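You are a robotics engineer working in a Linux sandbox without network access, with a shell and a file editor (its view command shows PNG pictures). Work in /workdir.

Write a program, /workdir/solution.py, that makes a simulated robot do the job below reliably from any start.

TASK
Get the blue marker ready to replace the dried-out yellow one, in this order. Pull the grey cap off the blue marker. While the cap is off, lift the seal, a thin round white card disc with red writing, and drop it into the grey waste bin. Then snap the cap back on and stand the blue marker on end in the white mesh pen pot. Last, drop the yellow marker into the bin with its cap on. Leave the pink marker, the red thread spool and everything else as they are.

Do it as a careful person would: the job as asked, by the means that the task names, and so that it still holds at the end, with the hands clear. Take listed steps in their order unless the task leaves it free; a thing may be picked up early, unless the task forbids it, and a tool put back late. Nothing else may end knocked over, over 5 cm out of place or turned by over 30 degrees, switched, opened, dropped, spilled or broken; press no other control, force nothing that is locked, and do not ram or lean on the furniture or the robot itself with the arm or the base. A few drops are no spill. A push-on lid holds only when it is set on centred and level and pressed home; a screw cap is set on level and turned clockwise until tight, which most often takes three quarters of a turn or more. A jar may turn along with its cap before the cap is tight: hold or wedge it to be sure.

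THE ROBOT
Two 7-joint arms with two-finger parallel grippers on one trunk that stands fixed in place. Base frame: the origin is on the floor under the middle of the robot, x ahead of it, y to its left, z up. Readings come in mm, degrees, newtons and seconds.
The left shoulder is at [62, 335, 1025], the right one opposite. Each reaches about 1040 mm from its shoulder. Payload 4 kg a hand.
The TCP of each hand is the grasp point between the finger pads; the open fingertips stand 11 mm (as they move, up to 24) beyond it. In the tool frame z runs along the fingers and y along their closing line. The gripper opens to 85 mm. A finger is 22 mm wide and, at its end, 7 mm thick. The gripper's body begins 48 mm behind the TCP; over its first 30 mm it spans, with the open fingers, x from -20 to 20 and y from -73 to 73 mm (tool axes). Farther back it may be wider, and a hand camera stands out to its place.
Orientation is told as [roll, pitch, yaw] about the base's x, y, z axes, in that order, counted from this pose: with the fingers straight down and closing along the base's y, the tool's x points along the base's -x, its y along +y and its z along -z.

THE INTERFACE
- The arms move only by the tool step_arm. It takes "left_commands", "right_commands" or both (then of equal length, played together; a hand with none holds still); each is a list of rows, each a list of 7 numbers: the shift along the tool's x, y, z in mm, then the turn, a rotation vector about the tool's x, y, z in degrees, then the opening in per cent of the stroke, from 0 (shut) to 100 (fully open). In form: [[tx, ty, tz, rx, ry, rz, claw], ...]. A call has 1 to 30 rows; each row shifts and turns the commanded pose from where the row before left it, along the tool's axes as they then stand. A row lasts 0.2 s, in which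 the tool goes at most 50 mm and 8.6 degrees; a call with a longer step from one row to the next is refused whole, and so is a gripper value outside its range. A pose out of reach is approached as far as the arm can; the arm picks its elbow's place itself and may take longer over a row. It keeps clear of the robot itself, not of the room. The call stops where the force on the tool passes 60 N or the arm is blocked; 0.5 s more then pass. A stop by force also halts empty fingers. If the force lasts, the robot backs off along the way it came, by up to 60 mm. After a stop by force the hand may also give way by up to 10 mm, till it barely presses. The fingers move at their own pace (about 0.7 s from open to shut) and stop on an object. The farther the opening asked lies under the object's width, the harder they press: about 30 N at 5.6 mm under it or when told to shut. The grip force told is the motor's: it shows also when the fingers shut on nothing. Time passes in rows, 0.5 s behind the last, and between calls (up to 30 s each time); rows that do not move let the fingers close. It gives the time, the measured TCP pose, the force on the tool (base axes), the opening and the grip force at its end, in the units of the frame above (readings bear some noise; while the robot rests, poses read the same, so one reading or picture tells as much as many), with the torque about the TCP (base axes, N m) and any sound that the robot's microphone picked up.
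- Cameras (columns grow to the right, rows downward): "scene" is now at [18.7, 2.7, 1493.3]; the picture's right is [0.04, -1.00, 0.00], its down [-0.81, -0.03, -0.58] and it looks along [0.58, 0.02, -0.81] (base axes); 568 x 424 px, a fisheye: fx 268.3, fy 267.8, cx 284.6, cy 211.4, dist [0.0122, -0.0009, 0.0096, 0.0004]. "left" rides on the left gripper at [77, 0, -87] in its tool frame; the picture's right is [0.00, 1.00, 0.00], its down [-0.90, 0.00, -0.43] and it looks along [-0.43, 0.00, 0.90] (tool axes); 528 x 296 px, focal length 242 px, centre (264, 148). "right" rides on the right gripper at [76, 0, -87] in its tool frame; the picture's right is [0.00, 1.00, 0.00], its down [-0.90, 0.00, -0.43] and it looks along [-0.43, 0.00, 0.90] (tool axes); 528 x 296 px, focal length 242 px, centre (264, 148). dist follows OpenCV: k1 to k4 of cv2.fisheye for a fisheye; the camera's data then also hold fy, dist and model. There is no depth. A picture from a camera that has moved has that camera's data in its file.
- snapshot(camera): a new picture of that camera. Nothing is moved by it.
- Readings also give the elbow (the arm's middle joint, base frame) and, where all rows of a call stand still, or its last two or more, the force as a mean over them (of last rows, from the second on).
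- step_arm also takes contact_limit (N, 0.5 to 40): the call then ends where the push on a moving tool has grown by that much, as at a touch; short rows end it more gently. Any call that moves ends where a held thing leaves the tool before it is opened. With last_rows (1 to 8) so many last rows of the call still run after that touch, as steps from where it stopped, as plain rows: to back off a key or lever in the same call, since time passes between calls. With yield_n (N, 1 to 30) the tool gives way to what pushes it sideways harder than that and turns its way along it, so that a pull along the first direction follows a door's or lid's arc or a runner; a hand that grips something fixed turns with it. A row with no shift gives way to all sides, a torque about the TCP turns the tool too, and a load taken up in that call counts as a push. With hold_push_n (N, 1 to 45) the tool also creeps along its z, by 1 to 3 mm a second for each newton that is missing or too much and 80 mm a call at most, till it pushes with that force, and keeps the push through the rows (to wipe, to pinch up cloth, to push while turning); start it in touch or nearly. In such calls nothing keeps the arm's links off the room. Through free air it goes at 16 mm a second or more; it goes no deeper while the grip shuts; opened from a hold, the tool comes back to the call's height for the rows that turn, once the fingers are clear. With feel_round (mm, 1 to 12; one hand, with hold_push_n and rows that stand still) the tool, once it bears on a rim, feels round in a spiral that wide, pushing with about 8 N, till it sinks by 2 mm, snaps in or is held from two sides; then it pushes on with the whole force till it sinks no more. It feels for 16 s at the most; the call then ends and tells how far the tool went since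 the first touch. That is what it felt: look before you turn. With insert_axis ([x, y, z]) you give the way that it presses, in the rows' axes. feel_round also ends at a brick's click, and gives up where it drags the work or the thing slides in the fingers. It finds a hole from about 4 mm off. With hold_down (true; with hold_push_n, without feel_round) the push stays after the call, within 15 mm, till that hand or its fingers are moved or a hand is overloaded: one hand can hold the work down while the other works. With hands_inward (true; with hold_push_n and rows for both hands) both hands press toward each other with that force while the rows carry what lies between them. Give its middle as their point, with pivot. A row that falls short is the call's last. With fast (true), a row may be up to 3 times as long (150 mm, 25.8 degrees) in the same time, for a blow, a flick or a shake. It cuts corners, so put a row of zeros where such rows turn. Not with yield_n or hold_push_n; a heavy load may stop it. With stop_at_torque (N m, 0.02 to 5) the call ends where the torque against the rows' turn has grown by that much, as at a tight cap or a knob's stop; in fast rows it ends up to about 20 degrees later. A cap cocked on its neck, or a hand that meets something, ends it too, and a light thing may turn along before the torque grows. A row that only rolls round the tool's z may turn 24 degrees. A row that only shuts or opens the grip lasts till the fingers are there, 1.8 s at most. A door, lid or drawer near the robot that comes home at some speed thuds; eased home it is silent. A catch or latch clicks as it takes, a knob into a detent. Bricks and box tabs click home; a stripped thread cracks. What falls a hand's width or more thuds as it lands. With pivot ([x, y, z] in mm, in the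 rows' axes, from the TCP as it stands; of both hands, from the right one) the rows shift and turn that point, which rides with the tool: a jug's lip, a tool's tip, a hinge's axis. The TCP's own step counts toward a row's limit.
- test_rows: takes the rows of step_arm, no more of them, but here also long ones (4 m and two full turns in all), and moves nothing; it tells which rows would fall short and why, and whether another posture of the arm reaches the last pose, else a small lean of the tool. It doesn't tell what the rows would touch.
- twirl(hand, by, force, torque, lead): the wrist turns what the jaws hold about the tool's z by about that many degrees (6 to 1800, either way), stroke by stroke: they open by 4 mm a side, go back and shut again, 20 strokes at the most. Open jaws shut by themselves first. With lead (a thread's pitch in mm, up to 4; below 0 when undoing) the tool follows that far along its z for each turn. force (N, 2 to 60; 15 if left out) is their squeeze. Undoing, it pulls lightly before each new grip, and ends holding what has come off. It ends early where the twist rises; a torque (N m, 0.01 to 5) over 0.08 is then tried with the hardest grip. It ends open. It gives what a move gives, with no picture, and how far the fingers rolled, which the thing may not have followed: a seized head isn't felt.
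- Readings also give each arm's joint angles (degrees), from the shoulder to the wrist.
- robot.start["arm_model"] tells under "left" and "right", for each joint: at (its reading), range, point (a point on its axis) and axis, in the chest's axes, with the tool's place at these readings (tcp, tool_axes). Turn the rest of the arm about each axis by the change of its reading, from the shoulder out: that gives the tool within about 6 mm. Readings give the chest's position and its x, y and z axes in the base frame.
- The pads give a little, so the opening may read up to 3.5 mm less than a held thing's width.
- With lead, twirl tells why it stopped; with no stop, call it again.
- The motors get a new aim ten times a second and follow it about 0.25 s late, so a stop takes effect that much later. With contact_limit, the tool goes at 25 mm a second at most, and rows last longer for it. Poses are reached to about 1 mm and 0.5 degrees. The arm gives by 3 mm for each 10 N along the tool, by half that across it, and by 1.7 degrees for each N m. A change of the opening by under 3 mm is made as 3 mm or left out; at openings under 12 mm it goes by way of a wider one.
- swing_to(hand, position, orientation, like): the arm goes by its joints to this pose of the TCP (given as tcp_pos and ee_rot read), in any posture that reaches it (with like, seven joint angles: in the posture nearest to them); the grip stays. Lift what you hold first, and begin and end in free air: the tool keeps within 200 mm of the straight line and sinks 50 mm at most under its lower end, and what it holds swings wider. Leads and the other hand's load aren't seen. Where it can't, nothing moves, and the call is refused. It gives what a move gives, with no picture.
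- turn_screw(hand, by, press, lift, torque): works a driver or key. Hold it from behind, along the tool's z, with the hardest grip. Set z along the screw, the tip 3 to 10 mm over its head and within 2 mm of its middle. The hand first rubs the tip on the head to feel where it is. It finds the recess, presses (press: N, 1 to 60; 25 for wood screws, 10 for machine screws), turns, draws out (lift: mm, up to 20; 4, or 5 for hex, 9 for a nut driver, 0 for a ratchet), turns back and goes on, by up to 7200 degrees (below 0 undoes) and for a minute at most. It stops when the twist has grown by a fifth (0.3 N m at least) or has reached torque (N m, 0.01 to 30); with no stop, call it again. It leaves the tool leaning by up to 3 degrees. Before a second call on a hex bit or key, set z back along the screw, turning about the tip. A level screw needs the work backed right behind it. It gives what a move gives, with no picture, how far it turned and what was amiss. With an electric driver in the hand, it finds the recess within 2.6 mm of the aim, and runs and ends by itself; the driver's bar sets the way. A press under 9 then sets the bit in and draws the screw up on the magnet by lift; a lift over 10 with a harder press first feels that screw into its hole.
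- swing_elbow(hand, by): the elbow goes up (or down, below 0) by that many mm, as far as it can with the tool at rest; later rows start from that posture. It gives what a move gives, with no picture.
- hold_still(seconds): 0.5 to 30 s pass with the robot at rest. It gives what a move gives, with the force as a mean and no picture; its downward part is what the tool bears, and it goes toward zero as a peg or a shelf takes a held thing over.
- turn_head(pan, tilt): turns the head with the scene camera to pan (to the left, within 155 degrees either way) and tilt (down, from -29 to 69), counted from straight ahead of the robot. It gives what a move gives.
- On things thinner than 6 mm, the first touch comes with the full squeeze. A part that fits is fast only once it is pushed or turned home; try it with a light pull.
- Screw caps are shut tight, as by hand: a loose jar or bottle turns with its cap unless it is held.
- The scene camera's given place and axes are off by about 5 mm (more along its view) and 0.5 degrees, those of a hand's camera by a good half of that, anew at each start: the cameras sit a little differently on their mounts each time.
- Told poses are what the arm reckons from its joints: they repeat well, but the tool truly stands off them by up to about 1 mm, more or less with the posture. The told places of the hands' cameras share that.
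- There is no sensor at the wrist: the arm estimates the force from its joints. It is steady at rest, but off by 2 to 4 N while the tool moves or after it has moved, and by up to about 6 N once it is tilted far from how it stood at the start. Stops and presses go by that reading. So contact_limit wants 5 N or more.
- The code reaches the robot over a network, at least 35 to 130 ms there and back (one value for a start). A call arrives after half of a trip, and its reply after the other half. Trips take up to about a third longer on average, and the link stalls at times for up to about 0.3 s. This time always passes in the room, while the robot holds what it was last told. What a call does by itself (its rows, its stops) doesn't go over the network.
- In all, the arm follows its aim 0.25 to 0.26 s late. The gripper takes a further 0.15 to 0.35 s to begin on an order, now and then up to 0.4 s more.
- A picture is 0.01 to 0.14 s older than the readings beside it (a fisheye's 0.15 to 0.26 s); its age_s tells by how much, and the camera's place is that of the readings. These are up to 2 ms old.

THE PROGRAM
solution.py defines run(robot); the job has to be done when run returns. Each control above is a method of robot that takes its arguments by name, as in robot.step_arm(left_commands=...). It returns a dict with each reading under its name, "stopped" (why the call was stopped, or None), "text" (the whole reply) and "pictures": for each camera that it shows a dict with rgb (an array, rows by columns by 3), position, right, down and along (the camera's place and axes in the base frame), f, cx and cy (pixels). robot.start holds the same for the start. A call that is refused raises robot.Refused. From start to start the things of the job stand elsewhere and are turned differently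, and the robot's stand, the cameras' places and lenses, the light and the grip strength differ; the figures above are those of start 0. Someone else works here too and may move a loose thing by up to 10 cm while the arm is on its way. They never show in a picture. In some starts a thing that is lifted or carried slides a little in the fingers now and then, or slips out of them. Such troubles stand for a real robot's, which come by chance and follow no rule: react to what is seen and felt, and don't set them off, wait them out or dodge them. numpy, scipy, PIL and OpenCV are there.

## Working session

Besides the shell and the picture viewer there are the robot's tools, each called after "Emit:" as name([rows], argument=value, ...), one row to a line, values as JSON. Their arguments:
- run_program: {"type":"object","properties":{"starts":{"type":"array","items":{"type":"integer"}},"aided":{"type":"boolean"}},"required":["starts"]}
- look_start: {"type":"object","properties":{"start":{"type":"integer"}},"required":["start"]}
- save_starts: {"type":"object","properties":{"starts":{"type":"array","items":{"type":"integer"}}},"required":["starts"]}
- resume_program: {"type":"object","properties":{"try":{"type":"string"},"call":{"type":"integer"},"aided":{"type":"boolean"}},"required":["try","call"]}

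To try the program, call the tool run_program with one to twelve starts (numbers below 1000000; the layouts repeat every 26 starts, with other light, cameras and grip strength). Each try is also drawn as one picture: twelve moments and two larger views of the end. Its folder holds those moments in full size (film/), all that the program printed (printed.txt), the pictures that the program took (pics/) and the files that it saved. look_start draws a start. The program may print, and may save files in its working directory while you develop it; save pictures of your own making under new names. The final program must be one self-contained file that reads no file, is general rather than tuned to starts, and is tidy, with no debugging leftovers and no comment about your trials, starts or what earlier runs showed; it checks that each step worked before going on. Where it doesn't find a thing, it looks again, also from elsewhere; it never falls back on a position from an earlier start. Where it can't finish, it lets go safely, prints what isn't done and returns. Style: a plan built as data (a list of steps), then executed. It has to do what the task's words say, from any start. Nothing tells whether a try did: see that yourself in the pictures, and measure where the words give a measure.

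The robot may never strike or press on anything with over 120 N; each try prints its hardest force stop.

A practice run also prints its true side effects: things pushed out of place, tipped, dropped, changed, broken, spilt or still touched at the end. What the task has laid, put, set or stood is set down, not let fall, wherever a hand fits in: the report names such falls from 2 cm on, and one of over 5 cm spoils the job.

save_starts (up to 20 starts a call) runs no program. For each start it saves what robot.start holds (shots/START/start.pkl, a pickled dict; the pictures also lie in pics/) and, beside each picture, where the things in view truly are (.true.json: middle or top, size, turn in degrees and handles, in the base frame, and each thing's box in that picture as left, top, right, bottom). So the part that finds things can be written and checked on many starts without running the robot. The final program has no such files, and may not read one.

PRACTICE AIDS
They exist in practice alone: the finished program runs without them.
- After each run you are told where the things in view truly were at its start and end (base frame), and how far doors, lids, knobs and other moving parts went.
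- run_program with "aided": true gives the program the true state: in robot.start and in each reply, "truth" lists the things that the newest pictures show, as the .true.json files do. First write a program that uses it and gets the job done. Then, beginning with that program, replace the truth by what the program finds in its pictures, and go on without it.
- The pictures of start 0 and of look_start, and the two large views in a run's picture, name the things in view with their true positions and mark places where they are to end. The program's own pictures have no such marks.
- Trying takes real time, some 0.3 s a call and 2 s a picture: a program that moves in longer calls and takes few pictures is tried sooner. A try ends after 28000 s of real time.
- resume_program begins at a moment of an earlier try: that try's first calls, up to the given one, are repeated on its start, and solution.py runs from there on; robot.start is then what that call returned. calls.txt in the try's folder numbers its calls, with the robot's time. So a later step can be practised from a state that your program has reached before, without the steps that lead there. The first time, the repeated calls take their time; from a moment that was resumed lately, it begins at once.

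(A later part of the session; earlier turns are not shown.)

```bash
cd /workdir/dev && ls && cat mk.sh && cat p_head.py && cat p_vision.py
```

```text
bak
base0.py
base1.py
cam.py
e1.py
e2.py
e3.py
e4.py
f_seal.py
kin.py
lg.py
mk.sh
mont.py
p_dev.py
p_head.py
p_job.py
p_motion.py
p_vision.py
s1.py
sm.sh
t1.py
t2.py
t20.py
t21.py
t22.py
t23.py
t3.py
t4.py
t5.py
t6.py
t7.py
t8.py
v1.py
x1.py
x2.py
#!/bin/bash
cd /workdir/dev
cat p_head.py p_vision.py p_motion.py p_job.py > ../solution.py
for f in "$@"; do cat $f >> ../solution.py; done
python -c "import ast;ast.parse(open('../solution.py').read())" && wc -l ../solution.py
"""Ready the blue marker, bin the seal and the yellow marker.

The left hand holds the blue barrel on the table while the right hand pulls
the cap off and keeps it. The left hand pinches the seal by its faces and
drops it into the bin, then holds the barrel again for the cap. The right hand
stands the marker in the pot, and the left hand bins the yellow marker.

Lengths are in mm, angles in degrees, places in the robot's base frame.
"""
import itertools
from collections import Counter
from dataclasses import dataclass
from functools import partial

import cv2
import numpy as np
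from scipy.ndimage import map_coordinates
from scipy.spatial.transform import Rotation

# The workplace and its things.
NAMES = {"blue": "blue marker", "yellow": "yellow marker", "cap": "cap", "seal": "seal",
         "pot": "pen pot", "bin": "bin"}
TABLE = 760.0
ROD_RADIUS, BARREL_LENGTH, CAP_LENGTH, NIB_LENGTH = 8.0, 104.0, 36.0, 26.0
SEAL_RADIUS, SPOOL_RADIUS, SPOOL_HEIGHT = 25.0, 14.0, 43.0
POT_RADIUS, POT_HEIGHT = 40.0, 98.0
BIN_RADIUS, BIN_FOOT_RADIUS, BIN_HEIGHT = 120.0, 92.0, 270.0
FLOOR_THICKNESS = 4.0
AXIS_HEIGHT, SPOOL_TOP = TABLE + ROD_RADIUS, TABLE + SPOOL_HEIGHT
POT_RIM, BIN_RIM = TABLE + POT_HEIGHT, TABLE + BIN_HEIGHT

# The hand, in its tool frame.
STROKE = 85.0
TIP_REACH, PAD_HALF_WIDTH, PAD_CORNER = 23.5, 11.0, 5.0
MOUNT_AT = np.array([76.3, 0.0, -86.2])
MOUNT_AXES = np.array([[0, 1, 0], [-0.9027, 0, -0.4303], [-0.4303, 0, 0.9027]]).T
OPEN_PAD_Y, OPEN_PAD_TIP = 42.6, 12.0

# How the hands work.
GRIP_HEIGHT = TABLE + 25.5
LOW_FLIGHT, HIGH_FLIGHT = POT_RIM + 40, BIN_RIM + 100
AJAR, AJAR_FOR_SEAL = 38.0, 27.0
PULL = 50.0
PINCH_DIP, PINCH_BITE, PINCH_LIFT = 16.0, 8.5, 9.0
OVERHANG = 18.0
REACH_CENTRE, REACH_HALF = np.array([580.0, -50, TABLE]), (260, 640)
WORK_CENTRE, WORK_HALF = np.array([570.0, -170, AXIS_HEIGHT]), (150, 160)

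# What the pictures must show.
PURITY = {"blue": 0.5, "yellow": 0.6}
GOOD_FIT, CLOSE_FIT = 0.22, 0.3

UP = np.array([0.0, 0.0, 1.0])
FINGERS_DOWN = np.diag([-1.0, 1.0, -1.0])


class Trouble(Exception):
    """A step did not work out."""


# ---------------------------------------------------------------- geometry

def unit(v):
    return v / np.linalg.norm(v, axis=-1, keepdims=True)


def towards(heading):
    """The level unit vector of a heading (or of each in an array)."""
    a = np.radians(heading)
    return np.stack([np.cos(a), np.sin(a), np.zeros_like(a)], -1)


def heading_of(v):
    return float(np.degrees(np.arctan2(v[1], v[0])))


def wrap(angle):
    return (angle + 180) % 360 - 180


def at_height(place, z):
    return np.array([place[0], place[1], z], float)


def level_distance(a, b):
    return float(np.hypot(a[0] - b[0], a[1] - b[1]))


def turn_about(axis, angle):
    return Rotation.from_rotvec(np.asarray(axis) * angle, degrees=True).as_matrix()


def tool_axes(heading, dip, roll=0.0):
    """Fingers pointing along a heading, dipped below level; the camera is on top at roll 0."""
    cos, sin = np.cos(np.radians(dip)), np.sin(np.radians(dip))
    z = cos * towards(heading) - sin * UP
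    x = sin * towards(heading) + cos * UP
    return np.column_stack([x, np.cross(z, x), z]) @ turn_about(UP, roll)


def climb(score, start, steps, rounds=6, reach=2):
    """Maximise a vectorised score on a grid that gets finer each round."""
    best, steps = np.array(start, float), np.array(steps, float)
    for span in [reach] + [1] * (rounds - 1):
        grid = np.array(list(itertools.product(range(-span, span + 1), repeat=len(best))))
        for _ in range(1 if span > 1 else 4):
            values = score(best + grid * steps)
            move = grid[np.argmax(values)]
            best = best + move * steps
            if not move.any():
                break
        steps = steps / 2
    return best, float(values.max())


@dataclass(frozen=True)
class Rod:
    """A marker lying on the table: where its coloured barrel ends, and which way the cap points."""
    shoulder: np.ndarray
    heading: float

    @property
    def axis(self):
        return towards(self.heading)

    def at(self, along):
        return self.shoulder + np.multiply.outer(along, self.axis)

    @property
    def middle(self):
        return self.at(-BARREL_LENGTH / 2)

    @property
    def reversed(self):
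        return Rod(self.at(-BARREL_LENGTH), wrap(self.heading + 180))

    def offset_from(self, other):
        ends = np.array([0, -BARREL_LENGTH])
        return float(np.linalg.norm(self.at(ends) - other.at(ends), axis=1).max())


# ------------------------------------------------------------------ vision

def pick(image, uv):
    """Grey values of an image at any array of pixel places."""
    flat = uv.reshape(-1, 2)
    values = map_coordinates(image, [flat[:, 1], flat[:, 0]], order=1, mode="nearest")
    return values.reshape(uv.shape[:-1])


class View:
    """A picture, white-balanced, with its camera's place corrected by a mount offset."""

    def __init__(self, picture, offset=(0, 0, 0, 0)):
        self.picture = picture
        told = np.column_stack([picture["right"], picture["down"], picture["along"]])
        self.origin = picture["position"] + told @ np.array(offset[:3])
        self.axes = told @ turn_about(UP, offset[3])
        self.tool_axes = told @ MOUNT_AXES.T
        self.tcp = picture["position"] - self.tool_axes @ MOUNT_AT
        rgb = picture["rgb"].astype(np.float32)
        top = rgb.max(2)
        pale = (top - rgb.min(2) < 0.25 * top) & (top >= np.median(top))
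        white = np.median(rgb[pale], 0) if pale.any() else np.ones(3)
        self.rgb = (rgb * (160 / np.maximum(white, 1))).astype(np.float32)
        self.grey = self.rgb.mean(2)

    def project(self, points):
        p = self.picture
        x, y, z = np.moveaxis((points - self.origin) @ self.axes, -1, 0)
        if p.get("model") == "fisheye":
            radius = np.hypot(x, y) + 1e-9
            angle = np.arctan2(radius, z)
            scale = angle * np.polyval([*p["dist"][::-1], 1], angle ** 2) / radius
        else:
            scale = 1 / np.maximum(z, 1e-3)
        return np.stack([p["cx"] - 0.5 + p["f"] * x * scale,
                         p["cy"] - 0.5 + p.get("fy", p["f"]) * y * scale], -1)

    def shows(self, uv):
        rows, columns = self.grey.shape
        return ((uv >= 1) & (uv <= [columns - 2, rows - 2])).all(-1)

    def read(self, image, points):
        """Values of an image at points in the room; NaN outside the picture."""
        uv = self.project(points)
        return np.where(self.shows(uv), pick(image, uv), np.nan)

    def pixel_size(self, place):
        return np.linalg.norm(place - self.origin) / self.picture["f"]

    def plan_view(self, image, centre, half, cell):
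        """The image as a map of the level plane through centre: values, places, validity."""
        half = np.broadcast_to(half, 2)
        xs, ys = (c + cell * np.arange(-int(h / cell), int(h / cell) + 1) for c, h in zip(centre, half))
        places = np.stack(np.broadcast_arrays(xs[:, None], ys[None], centre[2]), -1)
        uv = self.project(places).astype(np.float32)
        values = cv2.remap(image, uv, None, cv2.INTER_LINEAR, borderMode=cv2.BORDER_REPLICATE)
        return values, places, self.shows(uv)

    def tint(self, colour):
        """How much of a colour each pixel holds; zero on greys, lit or shaded."""
        r, g, b = np.moveaxis(self.rgb, -1, 0)
        return {"blue": np.minimum(b - r, 1.6 * (b - g)),
                "yellow": np.minimum(r, 1.2 * g) - b,
                "red": r - np.maximum(g, b)}[colour]

    def purity(self, colour):
        return self.tint(colour) / (self.rgb.max(2) + 12)

    def colourfulness(self):
        return np.ptp(self.rgb, axis=2) / (self.rgb.max(2) + 30)


def mount_offset(picture):
    """How a hand camera really sits (shift and roll), from the outline of the open finger pads."""
    side, tip, corner = PAD_HALF_WIDTH, OPEN_PAD_TIP, PAD_CORNER
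    edge = [(-side, 0, z, -1, 0, 0, 0, 0, 1) for z in np.linspace(-19, tip - corner - 1, 14)]
    for cos, sin, _ in towards(np.array([20.0, 45, 70])):
        edge.append((corner * (1 - cos) - side, 0, tip - corner * (1 - sin), -cos, 0, sin, sin, 0, cos))
    edge += [(x, 0, tip, 0, 0, 1, 1, 0, 0) for x in np.linspace(corner + 1 - side, side - corner - 1, 8)]
    edge += [(side - 1.5, y, tip - 1.5, 0.6, 0, 0.8, 0, 1, 0) for y in np.linspace(0.8, 6, 8)]
    edge = np.reshape(edge, (-1, 3, 3)) + [[0, OPEN_PAD_Y, 0], [0, 0, 0], [0, 0, 0]]
    point, outward, tangent = np.moveaxis(np.vstack([edge, edge * [1, -1, 1]]), 1, 0)
    point = (point - MOUNT_AT) @ MOUNT_AXES

    def pixel(q):
        return picture["f"] * q[..., :2] / q[..., 2:] + [picture["cx"] - 0.5, picture["cy"] - 0.5]

    normal = unit(pixel(point + 0.1 * tangent @ MOUNT_AXES) - pixel(point))[:, ::-1] * [1, -1]
    normal *= np.sign(((pixel(point + 0.1 * outward @ MOUNT_AXES) - pixel(point)) * normal).sum(1))[:, None]
    grey = cv2.GaussianBlur(picture["rgb"].astype(np.float32).mean(2), (0, 0), 0.7)

    def score(offsets):
        q = point - offsets[:, None, :3]
        if offsets.shape[1] > 3:
            q[..., :2] += np.radians(offsets[:, None, 3:]) * q[..., 1::-1] * [1, -1]
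        inner, outer, beyond = (pick(grey, pixel(q) + k * normal) for k in (-1, 1, 3))
        return np.clip((outer - inner) / (np.maximum(outer, beyond) + 25), -0.1, 1).mean(1)

    rough, _ = climb(score, [0, 0, 0], [0.8, 0.8, 1.5], rounds=2, reach=10)
    offset, quality = climb(score, [*rough, 0], [0.4, 0.4, 0.8, 0.3], rounds=5)
    return offset, quality


def bars(view, image, least, centre, half, bridge):
    """Patches just over the table where an image passes a value, gaps bridged: middle, size, heading, mean."""
    centre = at_height(centre, AXIS_HEIGHT)
    cell = float(np.clip(view.pixel_size(centre), 1, 2))
    values, places, valid = view.plan_view(image, centre, half, cell)
    mask = (valid & (values > least)).astype(np.uint8)
    mask = cv2.morphologyEx(mask, cv2.MORPH_CLOSE, np.ones((int(bridge / cell) | 1,) * 2, np.uint8))
    _, labels, stats, _ = cv2.connectedComponentsWithStats(mask)
    for label in 1 + np.flatnonzero(stats[1:, cv2.CC_STAT_AREA] * cell ** 2 > 250):
        patch = labels == label
        middle, sides, angle = cv2.minAreaRect(places[patch][:, :2].astype(np.float32))
        heading = angle + (0 if sides[0] > sides[1] else 90)
        yield at_height(middle, AXIS_HEIGHT), max(sides), min(sides), heading, values[patch].mean()


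def rod_guesses(view, colour, centre, half):
    """Patches of a colour that could be a marker's barrel, the likeliest first."""
    least = PURITY[colour] - 0.12 * (view.pixel_size(centre) > 1.5)
    found = [(abs(length - BARREL_LENGTH) / 60 + abs(width - 16) / 30 - purity,
              Rod(middle + towards(heading) * BARREL_LENGTH / 2, heading))
             for middle, length, width, heading, purity in bars(view, view.purity(colour), least, centre, half, 10)
             if 35 < length < 135 and width < 32]
    return [rod for _, rod in sorted(found, key=lambda pair: pair[0])]


class Outline:
    """Scores how sharply a colour ends along the outline of a supposed barrel."""
    STATIONS = np.linspace(-BARREL_LENGTH + 3, -2, 34)

    def __init__(self, view, colour, near):
        self.view, self.step = view, max(view.pixel_size(near), 0.6)
        tint, inside = cv2.GaussianBlur(view.tint(colour), (0, 0), 0.6), view.purity(colour) > PURITY[colour]
        self.tint = tint / (np.percentile(tint[inside], 70) + 10 if inside.any() else 100)

    def edge(self, points, outward):
        inner, outer = (self.view.read(self.tint, points + k * self.step * outward) for k in (-1, 1))
        return np.nan_to_num(inner - outer)

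    def flanks(self, shoulders, axes, swell):
        """For each supposed barrel, the edges on its two sides, station by station."""
        line = shoulders[:, None] + axes[:, None] * self.STATIONS[:, None]
        side = unit(np.cross(axes[:, None], line - self.view.origin))
        radius = ROD_RADIUS + np.reshape(swell, (-1, 1, 1))
        return sum(self.edge(line + k * radius * side, k * side) for k in (-1, 1)) / 2


def fit_rod(view, colour, guess, slack=6.0):
    """Fit a lying barrel's flanks and shoulder to the picture. Gives the rod and the fit's quality."""
    outline = Outline(view, colour, guess.middle)

    def flanks(shift, swing, swell=0.0):
        axes = towards(guess.heading + swing)
        middles = guess.middle + shift[:, None] * towards(guess.heading + 90)
        return outline.flanks(middles + axes * BARREL_LENGTH / 2, axes, swell)

    rough, _ = climb(lambda tries: flanks(*tries.T).mean(1), [0, 0], [slack / 8] * 2, rounds=2, reach=8)
    best, _ = climb(lambda tries: flanks(*tries.T).mean(1), [*rough, 0], [0.3] * 3, rounds=4)
    straightness = np.sort(flanks(*best[:, None])[0])[-10:].mean()
    heading = guess.heading + best[1]
    middle = guess.middle + best[0] * towards(guess.heading + 90)
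    rod = Rod(middle + towards(heading) * BARREL_LENGTH / 2, wrap(heading))
    side = unit(np.cross(rod.axis, rod.shoulder - view.origin))
    facing = np.cross(side, rod.axis)
    facing *= np.sign(facing @ (view.origin - rod.shoulder))
    arc = ROD_RADIUS * towards(np.linspace(-50, 50, 9))[:, :2] @ np.array([facing, side])
    (along,), sharpness = climb(lambda tries: outline.edge(rod.at(tries[:, 0])[:, None] + arc, rod.axis).mean(1),
                                [0], [slack / 12], rounds=4, reach=24)
    beyond = np.nan_to_num(view.read(outline.tint, rod.at(along + np.array([6, 9, 12]))[:, None] + arc))
    return Rod(rod.at(along), rod.heading), min(straightness, sharpness - max(beyond.mean(), 0))


def droop_in_hand(view, colour, pivot, axis):
    """By how much a marker has swung about the pads, from how its barrel tapers in the picture.

    The pivot and the axis, as gripped, are in tool axes. Gives the angle and the fit's quality.
    """
    centre = view.tcp + view.tool_axes @ pivot
    outline = Outline(view, colour, centre)

    def flanks(tries):
        axes = Rotation.from_rotvec(tries[:, :1] * [0, 1, 0], degrees=True).apply(axis) @ view.tool_axes.T
        shoulders = centre - axes * CAP_LENGTH / 2 + tries[:, 1:2] * view.tool_axes[:, 1]
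        return outline.flanks(shoulders, axes, tries[:, 2]).mean(1)

    (droop, _, _), quality = climb(flanks, [0, 0, 0], [4, 0.15, 0.15], rounds=4, reach=7)
    return droop, quality


def cap_evidence(view, colour, rod):
    """How much speaks for the cap being at this end: grey beyond the barrel, the label, the felt tip."""
    def strip(image, along, across):
        return view.read(image, rod.at(along)[:, None] + np.outer(across, towards(rod.heading + 90)) + 3 * UP)

    beyond, narrow = np.linspace(9, 32, 12), np.linspace(-4, 4, 7)
    cap, neck = strip(view.grey, beyond, narrow), strip(view.grey, beyond[:4], 0.7 * narrow)
    sides = [strip(view.grey, beyond, k * np.linspace(14, 28, 5)) for k in (-1, 1)]
    if np.isnan(cap).any() or any(np.isnan(side).all() for side in sides):
        return None
    darker = 1 - min(np.percentile(cap, 70), np.percentile(neck, 70)) / min(np.nanpercentile(s, 70) for s in sides)
    label = 1 - np.nan_to_num(strip(view.purity(colour), np.linspace(-45, -12, 12), narrow)).mean()
    return darker + label + 0.5 * nib_shows(view, colour, rod)


def nib_shows(view, colour, rod):
    """Whether the coloured felt tip is seen, as it is only with the cap off."""
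    spots = rod.at(np.linspace(NIB_LENGTH - 6, NIB_LENGTH - 2, 5))[:, None]
    spots = spots + np.linspace(-1.5, 1.5, 5)[:, None] * towards(rod.heading + 90)
    return bool(np.nan_to_num(view.read(view.purity(colour), spots)).max() > 0.3)


def find_rod(colour, view, centre, half):
    """The marker of a colour near a place, seen whole, with its cap end told; or None."""
    for guess in rod_guesses(view, colour, centre, half)[:3]:
        ends = [fit_rod(view, colour, end) for end in (guess, guess.reversed)]
        votes = [cap_evidence(view, colour, rod) for rod, _ in ends]
        length = level_distance(ends[0][0].shoulder, ends[1][0].shoulder)
        if None not in votes and abs(length - BARREL_LENGTH) < 5 + 2.5 * view.pixel_size(guess.middle):
            rod, quality = ends[int(np.argmax(votes))]
            if quality > GOOD_FIT:
                return rod
    return None


def find_cap(view, centre, half):
    """The loose cap: a mauve grey bar of its size with no barrel at either end. Its mouth is taken to face left."""
    rgb = cv2.GaussianBlur(view.rgb, (0, 0), 0.8)
    mauve = rgb @ np.float32([0.5, -1, 0.5]) / (rgb.mean(2) + 10)
    mauve *= (view.colourfulness() < 0.14) & (np.abs(view.grey - 85) < 45)
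    for middle, length, width, heading, hue in bars(view, mauve, 0.024, centre, half, 3):
        heading = heading % 180 - 180
        cap = Rod(middle - towards(heading) * CAP_LENGTH / 2, heading)
        beyond = cap.at(np.array([-12, -9, -6, CAP_LENGTH + 6, CAP_LENGTH + 9, CAP_LENGTH + 12]))
        alone = (view.read(view.colourfulness(), beyond) < 0.25).all()
        if alone and 0.035 < hue < 0.06 and abs(length - CAP_LENGTH - 1) < 7 and abs(width - 15) < 4.5:
            return cap
    return None


def ring_map(view, centre, half, cell, rings):
    """For each place near centre: how well edges run round it at these (radius, height) rings."""
    total = 1
    for radius, z in rings:
        margin = int(radius / cell) + 3
        blur = max(0.6, 0.5 * view.pixel_size(at_height(centre, z)) / cell)
        image, places, valid = view.plan_view(np.log(view.rgb + 20), at_height(centre, z),
                                              (np.floor(np.divide(half, cell)) + margin + 0.5) * cell, cell)
        image = cv2.GaussianBlur(image, (0, 0), blur)
        image = image + 1.5 * (image - image.mean(2, keepdims=True))
        dx, dy = (g * blur for g in np.gradient(image, axis=(0, 1)))
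        weight = valid / ((dx * dx + dy * dy).sum(2) + 0.002)
        gx, gy = np.mgrid[-margin:margin + 1, -margin:margin + 1]
        band = np.exp(-0.5 * ((np.hypot(gx, gy) - radius / cell) / 0.6) ** 2)
        twice = 2 * np.arctan2(gy, gx)
        parts = (((dx * dx - dy * dy).sum(2), np.cos(twice)), (2 * (dx * dy).sum(2), np.sin(twice)))
        score = sum(cv2.filter2D((part * weight).astype(np.float32), -1, band * wave / band.sum())
                    for part, wave in parts)
        seen = cv2.filter2D(valid.astype(np.float32), -1, band / band.sum())
        total = total * np.maximum(score / np.maximum(seen, 0.6), 0)[margin:-margin, margin:-margin]
    return total ** (1 / len(rings)), places[margin:-margin, margin:-margin]


def best_place(score, places):
    """The top of a score map, to a fraction of a cell, and its height."""
    i, j = np.unravel_index(np.argmax(score), score.shape)
    near = np.s_[max(i - 2, 0):i + 3, max(j - 2, 0):j + 3]
    weight = np.maximum(score[near] - score[i, j] + 0.25 * abs(score[i, j]) + 1e-9, 0)
    return np.tensordot(weight, places[near], 2) / weight.sum(), float(score[i, j])


def find_rings(view, centre, half, cell, rings, least):
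    score, places = ring_map(view, centre, half, cell, rings)
    place, quality = best_place(score, places)
    return place if quality > least else None


def disc(centre, radius):
    """Points spread over a level disc."""
    grid = np.mgrid[-1:1:21j, -1:1:21j, 0:1].reshape(3, -1).T
    return centre + radius * grid[np.linalg.norm(grid, axis=1) <= 1]


def find_pot(view, centre, half):
    """The pen pot: a rim above a pale round floor."""
    rings = [(POT_RADIUS - 1, POT_RIM), (POT_RADIUS - 1, TABLE + FLOOR_THICKNESS)]
    place = find_rings(view, centre, half, 2, rings, 0.33)
    if place is None:
        return None
    floor = disc(place, POT_RADIUS - 5)
    pale = (view.read(view.grey, floor) > 80) & (view.read(view.colourfulness(), floor) < 0.2)
    return place if pale.mean() > 0.6 else None


def find_pot_rim(view, centre, half):
    return find_rings(view, centre, half, 1, [(POT_RADIUS - 1, POT_RIM)], 0.33)


def find_bin(view, centre, half):
    """The bin's mouth: a large ring round a plain grey inside."""
    place = find_rings(view, centre, half, 3, [(BIN_RADIUS - 2, BIN_RIM)], 0.28)
    if place is None:
        return None
    shade = np.log(view.grey + 10)
    pattern = np.abs(cv2.GaussianBlur(shade, (0, 0), 1.2) - cv2.GaussianBlur(shade, (0, 0), 3))
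    inside = np.nan_to_num(view.read(pattern, disc(place, BIN_RADIUS - 25)), nan=1)
    return place if np.median(inside) < 0.014 else None


def find_seal(view, centre, half):
    """The seal, on its spool or flat on the table: a pale disc of its size at that height."""
    found = []
    for z in (SPOOL_TOP, TABLE):
        score, places = ring_map(view, centre, half, 1.5, [(SEAL_RADIUS, z)])
        for _ in range(3):
            place, quality = best_place(score, places)
            if quality > 0.42 and view.pixel_size(place) < 2.7 and looks_like_seal(view, place):
                found.append((quality, place))
            score[np.linalg.norm(places - place, axis=-1) < SEAL_RADIUS] = 0
    return max(found, key=lambda pair: pair[0])[1] if found else None


def on_spool(seal):
    return bool(seal[2] > TABLE + SPOOL_HEIGHT / 2)


def looks_like_seal(view, place):
    """On the spool it shows its writing or the thread; on the table it is paler than the wood all round."""
    face, paleness = disc(place, SEAL_RADIUS - 4), view.rgb.min(2)
    red = np.nan_to_num(view.read(view.purity("red"), face))
    if np.percentile(np.nan_to_num(view.read(paleness, face)), 35) < 70 or np.median(red) > 0.15:
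        return False
    if on_spool(place):
        return red.max() > 0.1 or spool_shows(view, place)
    inner, outer = (view.read(paleness, place + (SEAL_RADIUS + by) * towards(np.arange(0, 360, 10))) for by in (-4, 6))
    return (inner > 1.07 * outer).mean() > 0.88


def spool_shows(view, place):
    """Whether the red thread is seen from the side under this place of the seal."""
    across = unit(np.cross(UP, place - view.origin))
    spots = place - np.linspace(22, 32, 5)[:, None, None] * UP + np.linspace(-9, 9, 7)[:, None] * across
    return (np.nan_to_num(view.read(view.purity("red"), spots)) > 0.25).mean() > 0.8


def find_table_edge(view, near):
    """How far ahead the table's front edge runs beside a place: where its pale grey top begins."""
    cell, span = 0.5, 50
    pale = np.maximum(view.rgb.min(2) - np.ptp(view.rgb, axis=2), 0)
    values, places, valid = view.plan_view(pale, at_height(near - [110, 0, 0], TABLE), (160, 70), cell)
    profile = np.ma.median(np.ma.array(values, mask=~valid), axis=1).filled(np.nan)

    def rise(width):
        return np.nan_to_num(np.convolve(profile, np.repeat([1, -1], width) / width, "same"))[span:-span]

    rough = np.argmax(rise(span))
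    if rise(span)[rough] < 45:
        return None
    close = np.abs(np.arange(len(profile) - 2 * span) - rough) < 8
    return places[span + np.argmax(rise(4) * close), 0, 0] - cell / 2


def lies_in_bin(name, view, bin_place):
    """Whether the yellow marker's colour or the seal's sharp edge shows on the bin's smooth floor."""
    image = np.log(view.grey + 10) if name == "seal" else view.purity(name)
    values, places, valid = view.plan_view(image, at_height(bin_place, TABLE + 8), BIN_RADIUS, 2)
    radius = np.where(valid, np.linalg.norm(places[..., :2] - bin_place[:2], axis=-1), np.inf)
    if name != "seal":
        return (values[radius < BIN_RADIUS - 10] > PURITY[name] - 0.15).sum() > 80
    edges = cv2.morphologyEx(cv2.GaussianBlur(values, (0, 0), 0.8), cv2.MORPH_GRADIENT, np.ones((3, 3)))
    return (edges[radius < BIN_FOOT_RADIUS - 16] > 0.2).sum() > 40


def stands_in_pot(view, pot):
    """Whether, seen from the side, the blue barrel reaches from low in the pot up to its rim."""
    across = unit(np.cross(UP, pot - view.origin))
    heights = np.linspace(TABLE + 35, POT_RIM - 5, 12)
    spots = at_height(pot, 0) + heights[:, None, None] * UP + np.linspace(-38, 38, 39)[:, None] * across
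    blue = np.nan_to_num(view.read(cv2.blur(view.purity("blue"), (3, 3)), spots))
    return (blue.max(1) - np.median(blue, 1) > 0.12).mean() > 0.5


def is_bare(view, spot, rod):
    """Whether the table shows no colour round a spot for a marker, but for that marker itself."""
    along, across = np.arange(-BARREL_LENGTH - 20, CAP_LENGTH + PULL + 30, 5), np.arange(-45, 46, 5)
    points = (spot.at(along)[:, None] + across[:, None] * towards(spot.heading + 90)).reshape(-1, 3)
    own = np.linalg.norm(points[:, None] - rod.at(np.linspace(-BARREL_LENGTH, 0, 10)), axis=2).min(1) < 30
    colourful = view.read(view.colourfulness(), points[~own]) > 0.22
    return colourful.mean() < 0.01
```

```bash
cd /workdir/dev && cat p_motion.py
```

```text
# ------------------------------------------------------------------ motion

@dataclass(frozen=True)
class Pose:
    """A place of the TCP, with the tool's axes as columns."""
    place: np.ndarray
    axes: np.ndarray

    def shifted(self, by):
        return Pose(self.place + by, self.axes)

    def raised(self, by):
        return self.shifted(by * UP)

    def withdrawn(self, by):
        return self.shifted(-by * self.axes[:, 2])

    def at_least(self, z):
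        return self.raised(max(z - self.place[2], 0))

    def aimed_at(self, point):
        """Shifted at its height so that the hand's camera looks at a point."""
        camera, along = self.place + self.axes @ MOUNT_AT, self.axes @ MOUNT_AXES[:, 2]
        return self.shifted(point - camera - along * (point[2] - camera[2]) / along[2])

    def row_to(self, goal):
        turn = Rotation.from_matrix(self.axes.T @ goal.axes).as_rotvec(degrees=True)
        return np.r_[self.axes.T @ (goal.place - self.place), turn]

    def way_through(self, goals, step):
        """This pose and those that lead through the goals, each within a row's reach of the last."""
        way = [self]
        for goal in goals:
            start, row = way[-1], way[-1].row_to(goal)
            count = int(np.ceil(max(np.linalg.norm(row[:3]) / step, np.linalg.norm(row[3:]) / 8) - 1e-6))
            way += [Pose(start.place + (goal.place - start.place) * k / count,
                         start.axes @ turn_about(row[3:], k / count)) for k in range(1, count + 1)]
        return way


@dataclass(frozen=True)
class Grip:
    """A way to take a lying marker: how far from its shoulder, and how the fingers point."""
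    along: float
    turn: float
    dip: float

    def on(self, rod):
        return Pose(at_height(rod.at(self.along), GRIP_HEIGHT), tool_axes(rod.heading + self.turn, self.dip))

    def in_hand(self, along):
        """Points on the marker's axis, in tool axes."""
        rod = Rod(AXIS_HEIGHT * UP, 0.0)
        return (rod.at(along) - self.on(rod).place) @ self.on(rod).axes


BARREL_GRIP = Grip(-68.5, 0, 55)
CAP_GRIP = Grip(23.5, 180, 55)
CARRY_GRIPS = [Grip(-39 - 0.3 * (90 - dip) * (1 if turn == 0 else -1), turn, dip)
               for dip in (90, 80, 100, 70, 110, 55, 125, 42) for turn in (0, 180)]

# For each hand: where it rests and looks from, its posture there, and a pose that all ways can pass.
HOME = {"left": Pose(np.array([480.0, 300, 1220]), tool_axes(-160, 90)),
        "right": Pose(np.array([480.0, -400, 1170]), tool_axes(150, 90))}
POSTURE = {"left": [4, 18, 0, 54, 0, 108, 156], "right": [-9, 18, 0, 63, 0, 99, 159]}
HUB = {"left": Pose(np.array([470.0, 0, 1120]), tool_axes(-70, 85)),
       "right": Pose(np.array([500.0, -330, 1050]), tool_axes(70, 85))}


class Hand:
    """One arm with its gripper and camera. It keeps count of the pose it was told."""

    def __init__(self, robot, side, readings):
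        self.robot, self.side, self.readings = robot, side, readings
        self.pose, self.opening = self.measured, STROKE
        self.mount, self.mount_quality = np.zeros(4), 0.25
        self.thing, self.load, self.picked_up_at = None, None, None

    @property
    def measured(self):
        turn = Rotation.from_euler("xyz", self.readings[self.side + "_ee_rot"], degrees=True)
        return Pose(np.array(self.readings[self.side + "_tcp_pos"], float), turn.as_matrix() @ FINGERS_DOWN)

    @property
    def width(self):
        return self.readings[self.side + "_grip_width"]

    @property
    def holding(self):
        """The name of the thing between the fingers, or None."""
        return self.thing if self.width > 0.15 else None

    def commands(self, way):
        rows = [a.row_to(b) for a, b in zip(way, way[1:])] or [np.zeros(6)]
        return [[*map(float, row), 100 * self.opening / STROKE] for row in rows]

    def reaches(self, goals):
        rows = self.commands([self.pose, *goals])
        return "every row is in reach" in self.robot.test_rows(**{self.side + "_commands": rows})["text"]

    def move(self, *goals, step=45, touch=None):
        """Go through poses. Given a touch force, stop at a contact and tell whether there was one."""
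        rows = self.commands(self.pose.way_through(goals, step))
        options = {"contact_limit": touch} if touch else {}
        for first in range(0, len(rows), 30):
            reply = self.robot.step_arm(**{self.side + "_commands": rows[first:first + 30]}, **options)
            self.readings.update(reply)
            if reply["stopped"] or "out of reach" in reply["text"]:
                self.pose = self.measured
                if touch and "as much as was asked" in (reply["stopped"] or ""):
                    return True
                raise Trouble(reply["stopped"] or f"the {self.side} hand falls short")
        self.pose = goals[-1] if goals else self.pose
        return False

    def open(self, opening=STROKE):
        self.opening, self.thing = opening, None
        self.move()

    def shut(self, thing, load):
        """Close the fingers on a thing, whose shape is given as balls (x, y, z, radius) in tool axes."""
        self.opening, self.thing, self.load, self.picked_up_at = 0, thing, load, self.pose
        self.move()

    def swing_home(self):
        home = HOME[self.side]
        orientation = Rotation.from_matrix(home.axes @ FINGERS_DOWN).as_euler("xyz", degrees=True)
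        reply = self.robot.swing_to(hand=self.side, position=home.place.tolist(),
                                    orientation=orientation.tolist(), like=POSTURE[self.side])
        self.readings.update(reply)
        self.pose = self.measured if reply["stopped"] else home

    def look(self):
        picture = self.robot.snapshot(camera=self.side)["pictures"][self.side]
        if self.width > STROKE - 1:
            mount, quality = mount_offset(picture)
            if quality > self.mount_quality:
                self.mount, self.mount_quality = mount, quality
        return View(picture, self.mount)

    def balls(self, opening=None):
        """Balls (x, y, z, radius) in tool axes that cover the hand, its wrist and its load."""
        half = (self.opening if opening is None else opening) / 2
        fingers = [(0, k * y, z, r) for k in (-1, 1)
                   for y, z, r in ((half + 4, 10, 12), (half + 9, -15, 15), (half / 4 + 44, -50, 20), (42, -80, 20))]
        wrist = [(0, 0, -z, 46) for z in range(90, 300, 40)]
        return np.array([*fingers, *wrist, (77, 0, -95, 28), *(self.load if self.holding else [])])

    def aloft(self, pose):
        """A pose, raised where need be till the hand and its load are higher than the pen pot."""
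        balls = self.balls()
        return pose.at_least(max(LOW_FLIGHT, POT_RIM + 15 - (balls[:, :3] @ pose.axes[2] - balls[:, 3]).min()))


def clearance(balls, poses, obstacles):
    """The least gap between balls that ride through poses and standing cones (x, y, foot, top radius, top)."""
    centres = np.array([pose.place + balls[:, :3] @ pose.axes.T for pose in poses])[:, :, None]
    x, y, foot, head, top = np.reshape(obstacles, (-1, 5)).T
    share = np.clip((centres[..., 2] - TABLE) / (top - TABLE), 0, 1)
    beside = np.hypot(centres[..., 0] - x, centres[..., 1] - y) - (foot + (head - foot) * share)
    above = centres[..., 2] - top
    gap = np.where(np.maximum(beside, above) > 0, np.hypot(np.maximum(beside, 0), np.maximum(above, 0)),
                   np.maximum(beside, above))
    return float((gap - balls[:, 3:]).min(initial=np.inf))
```

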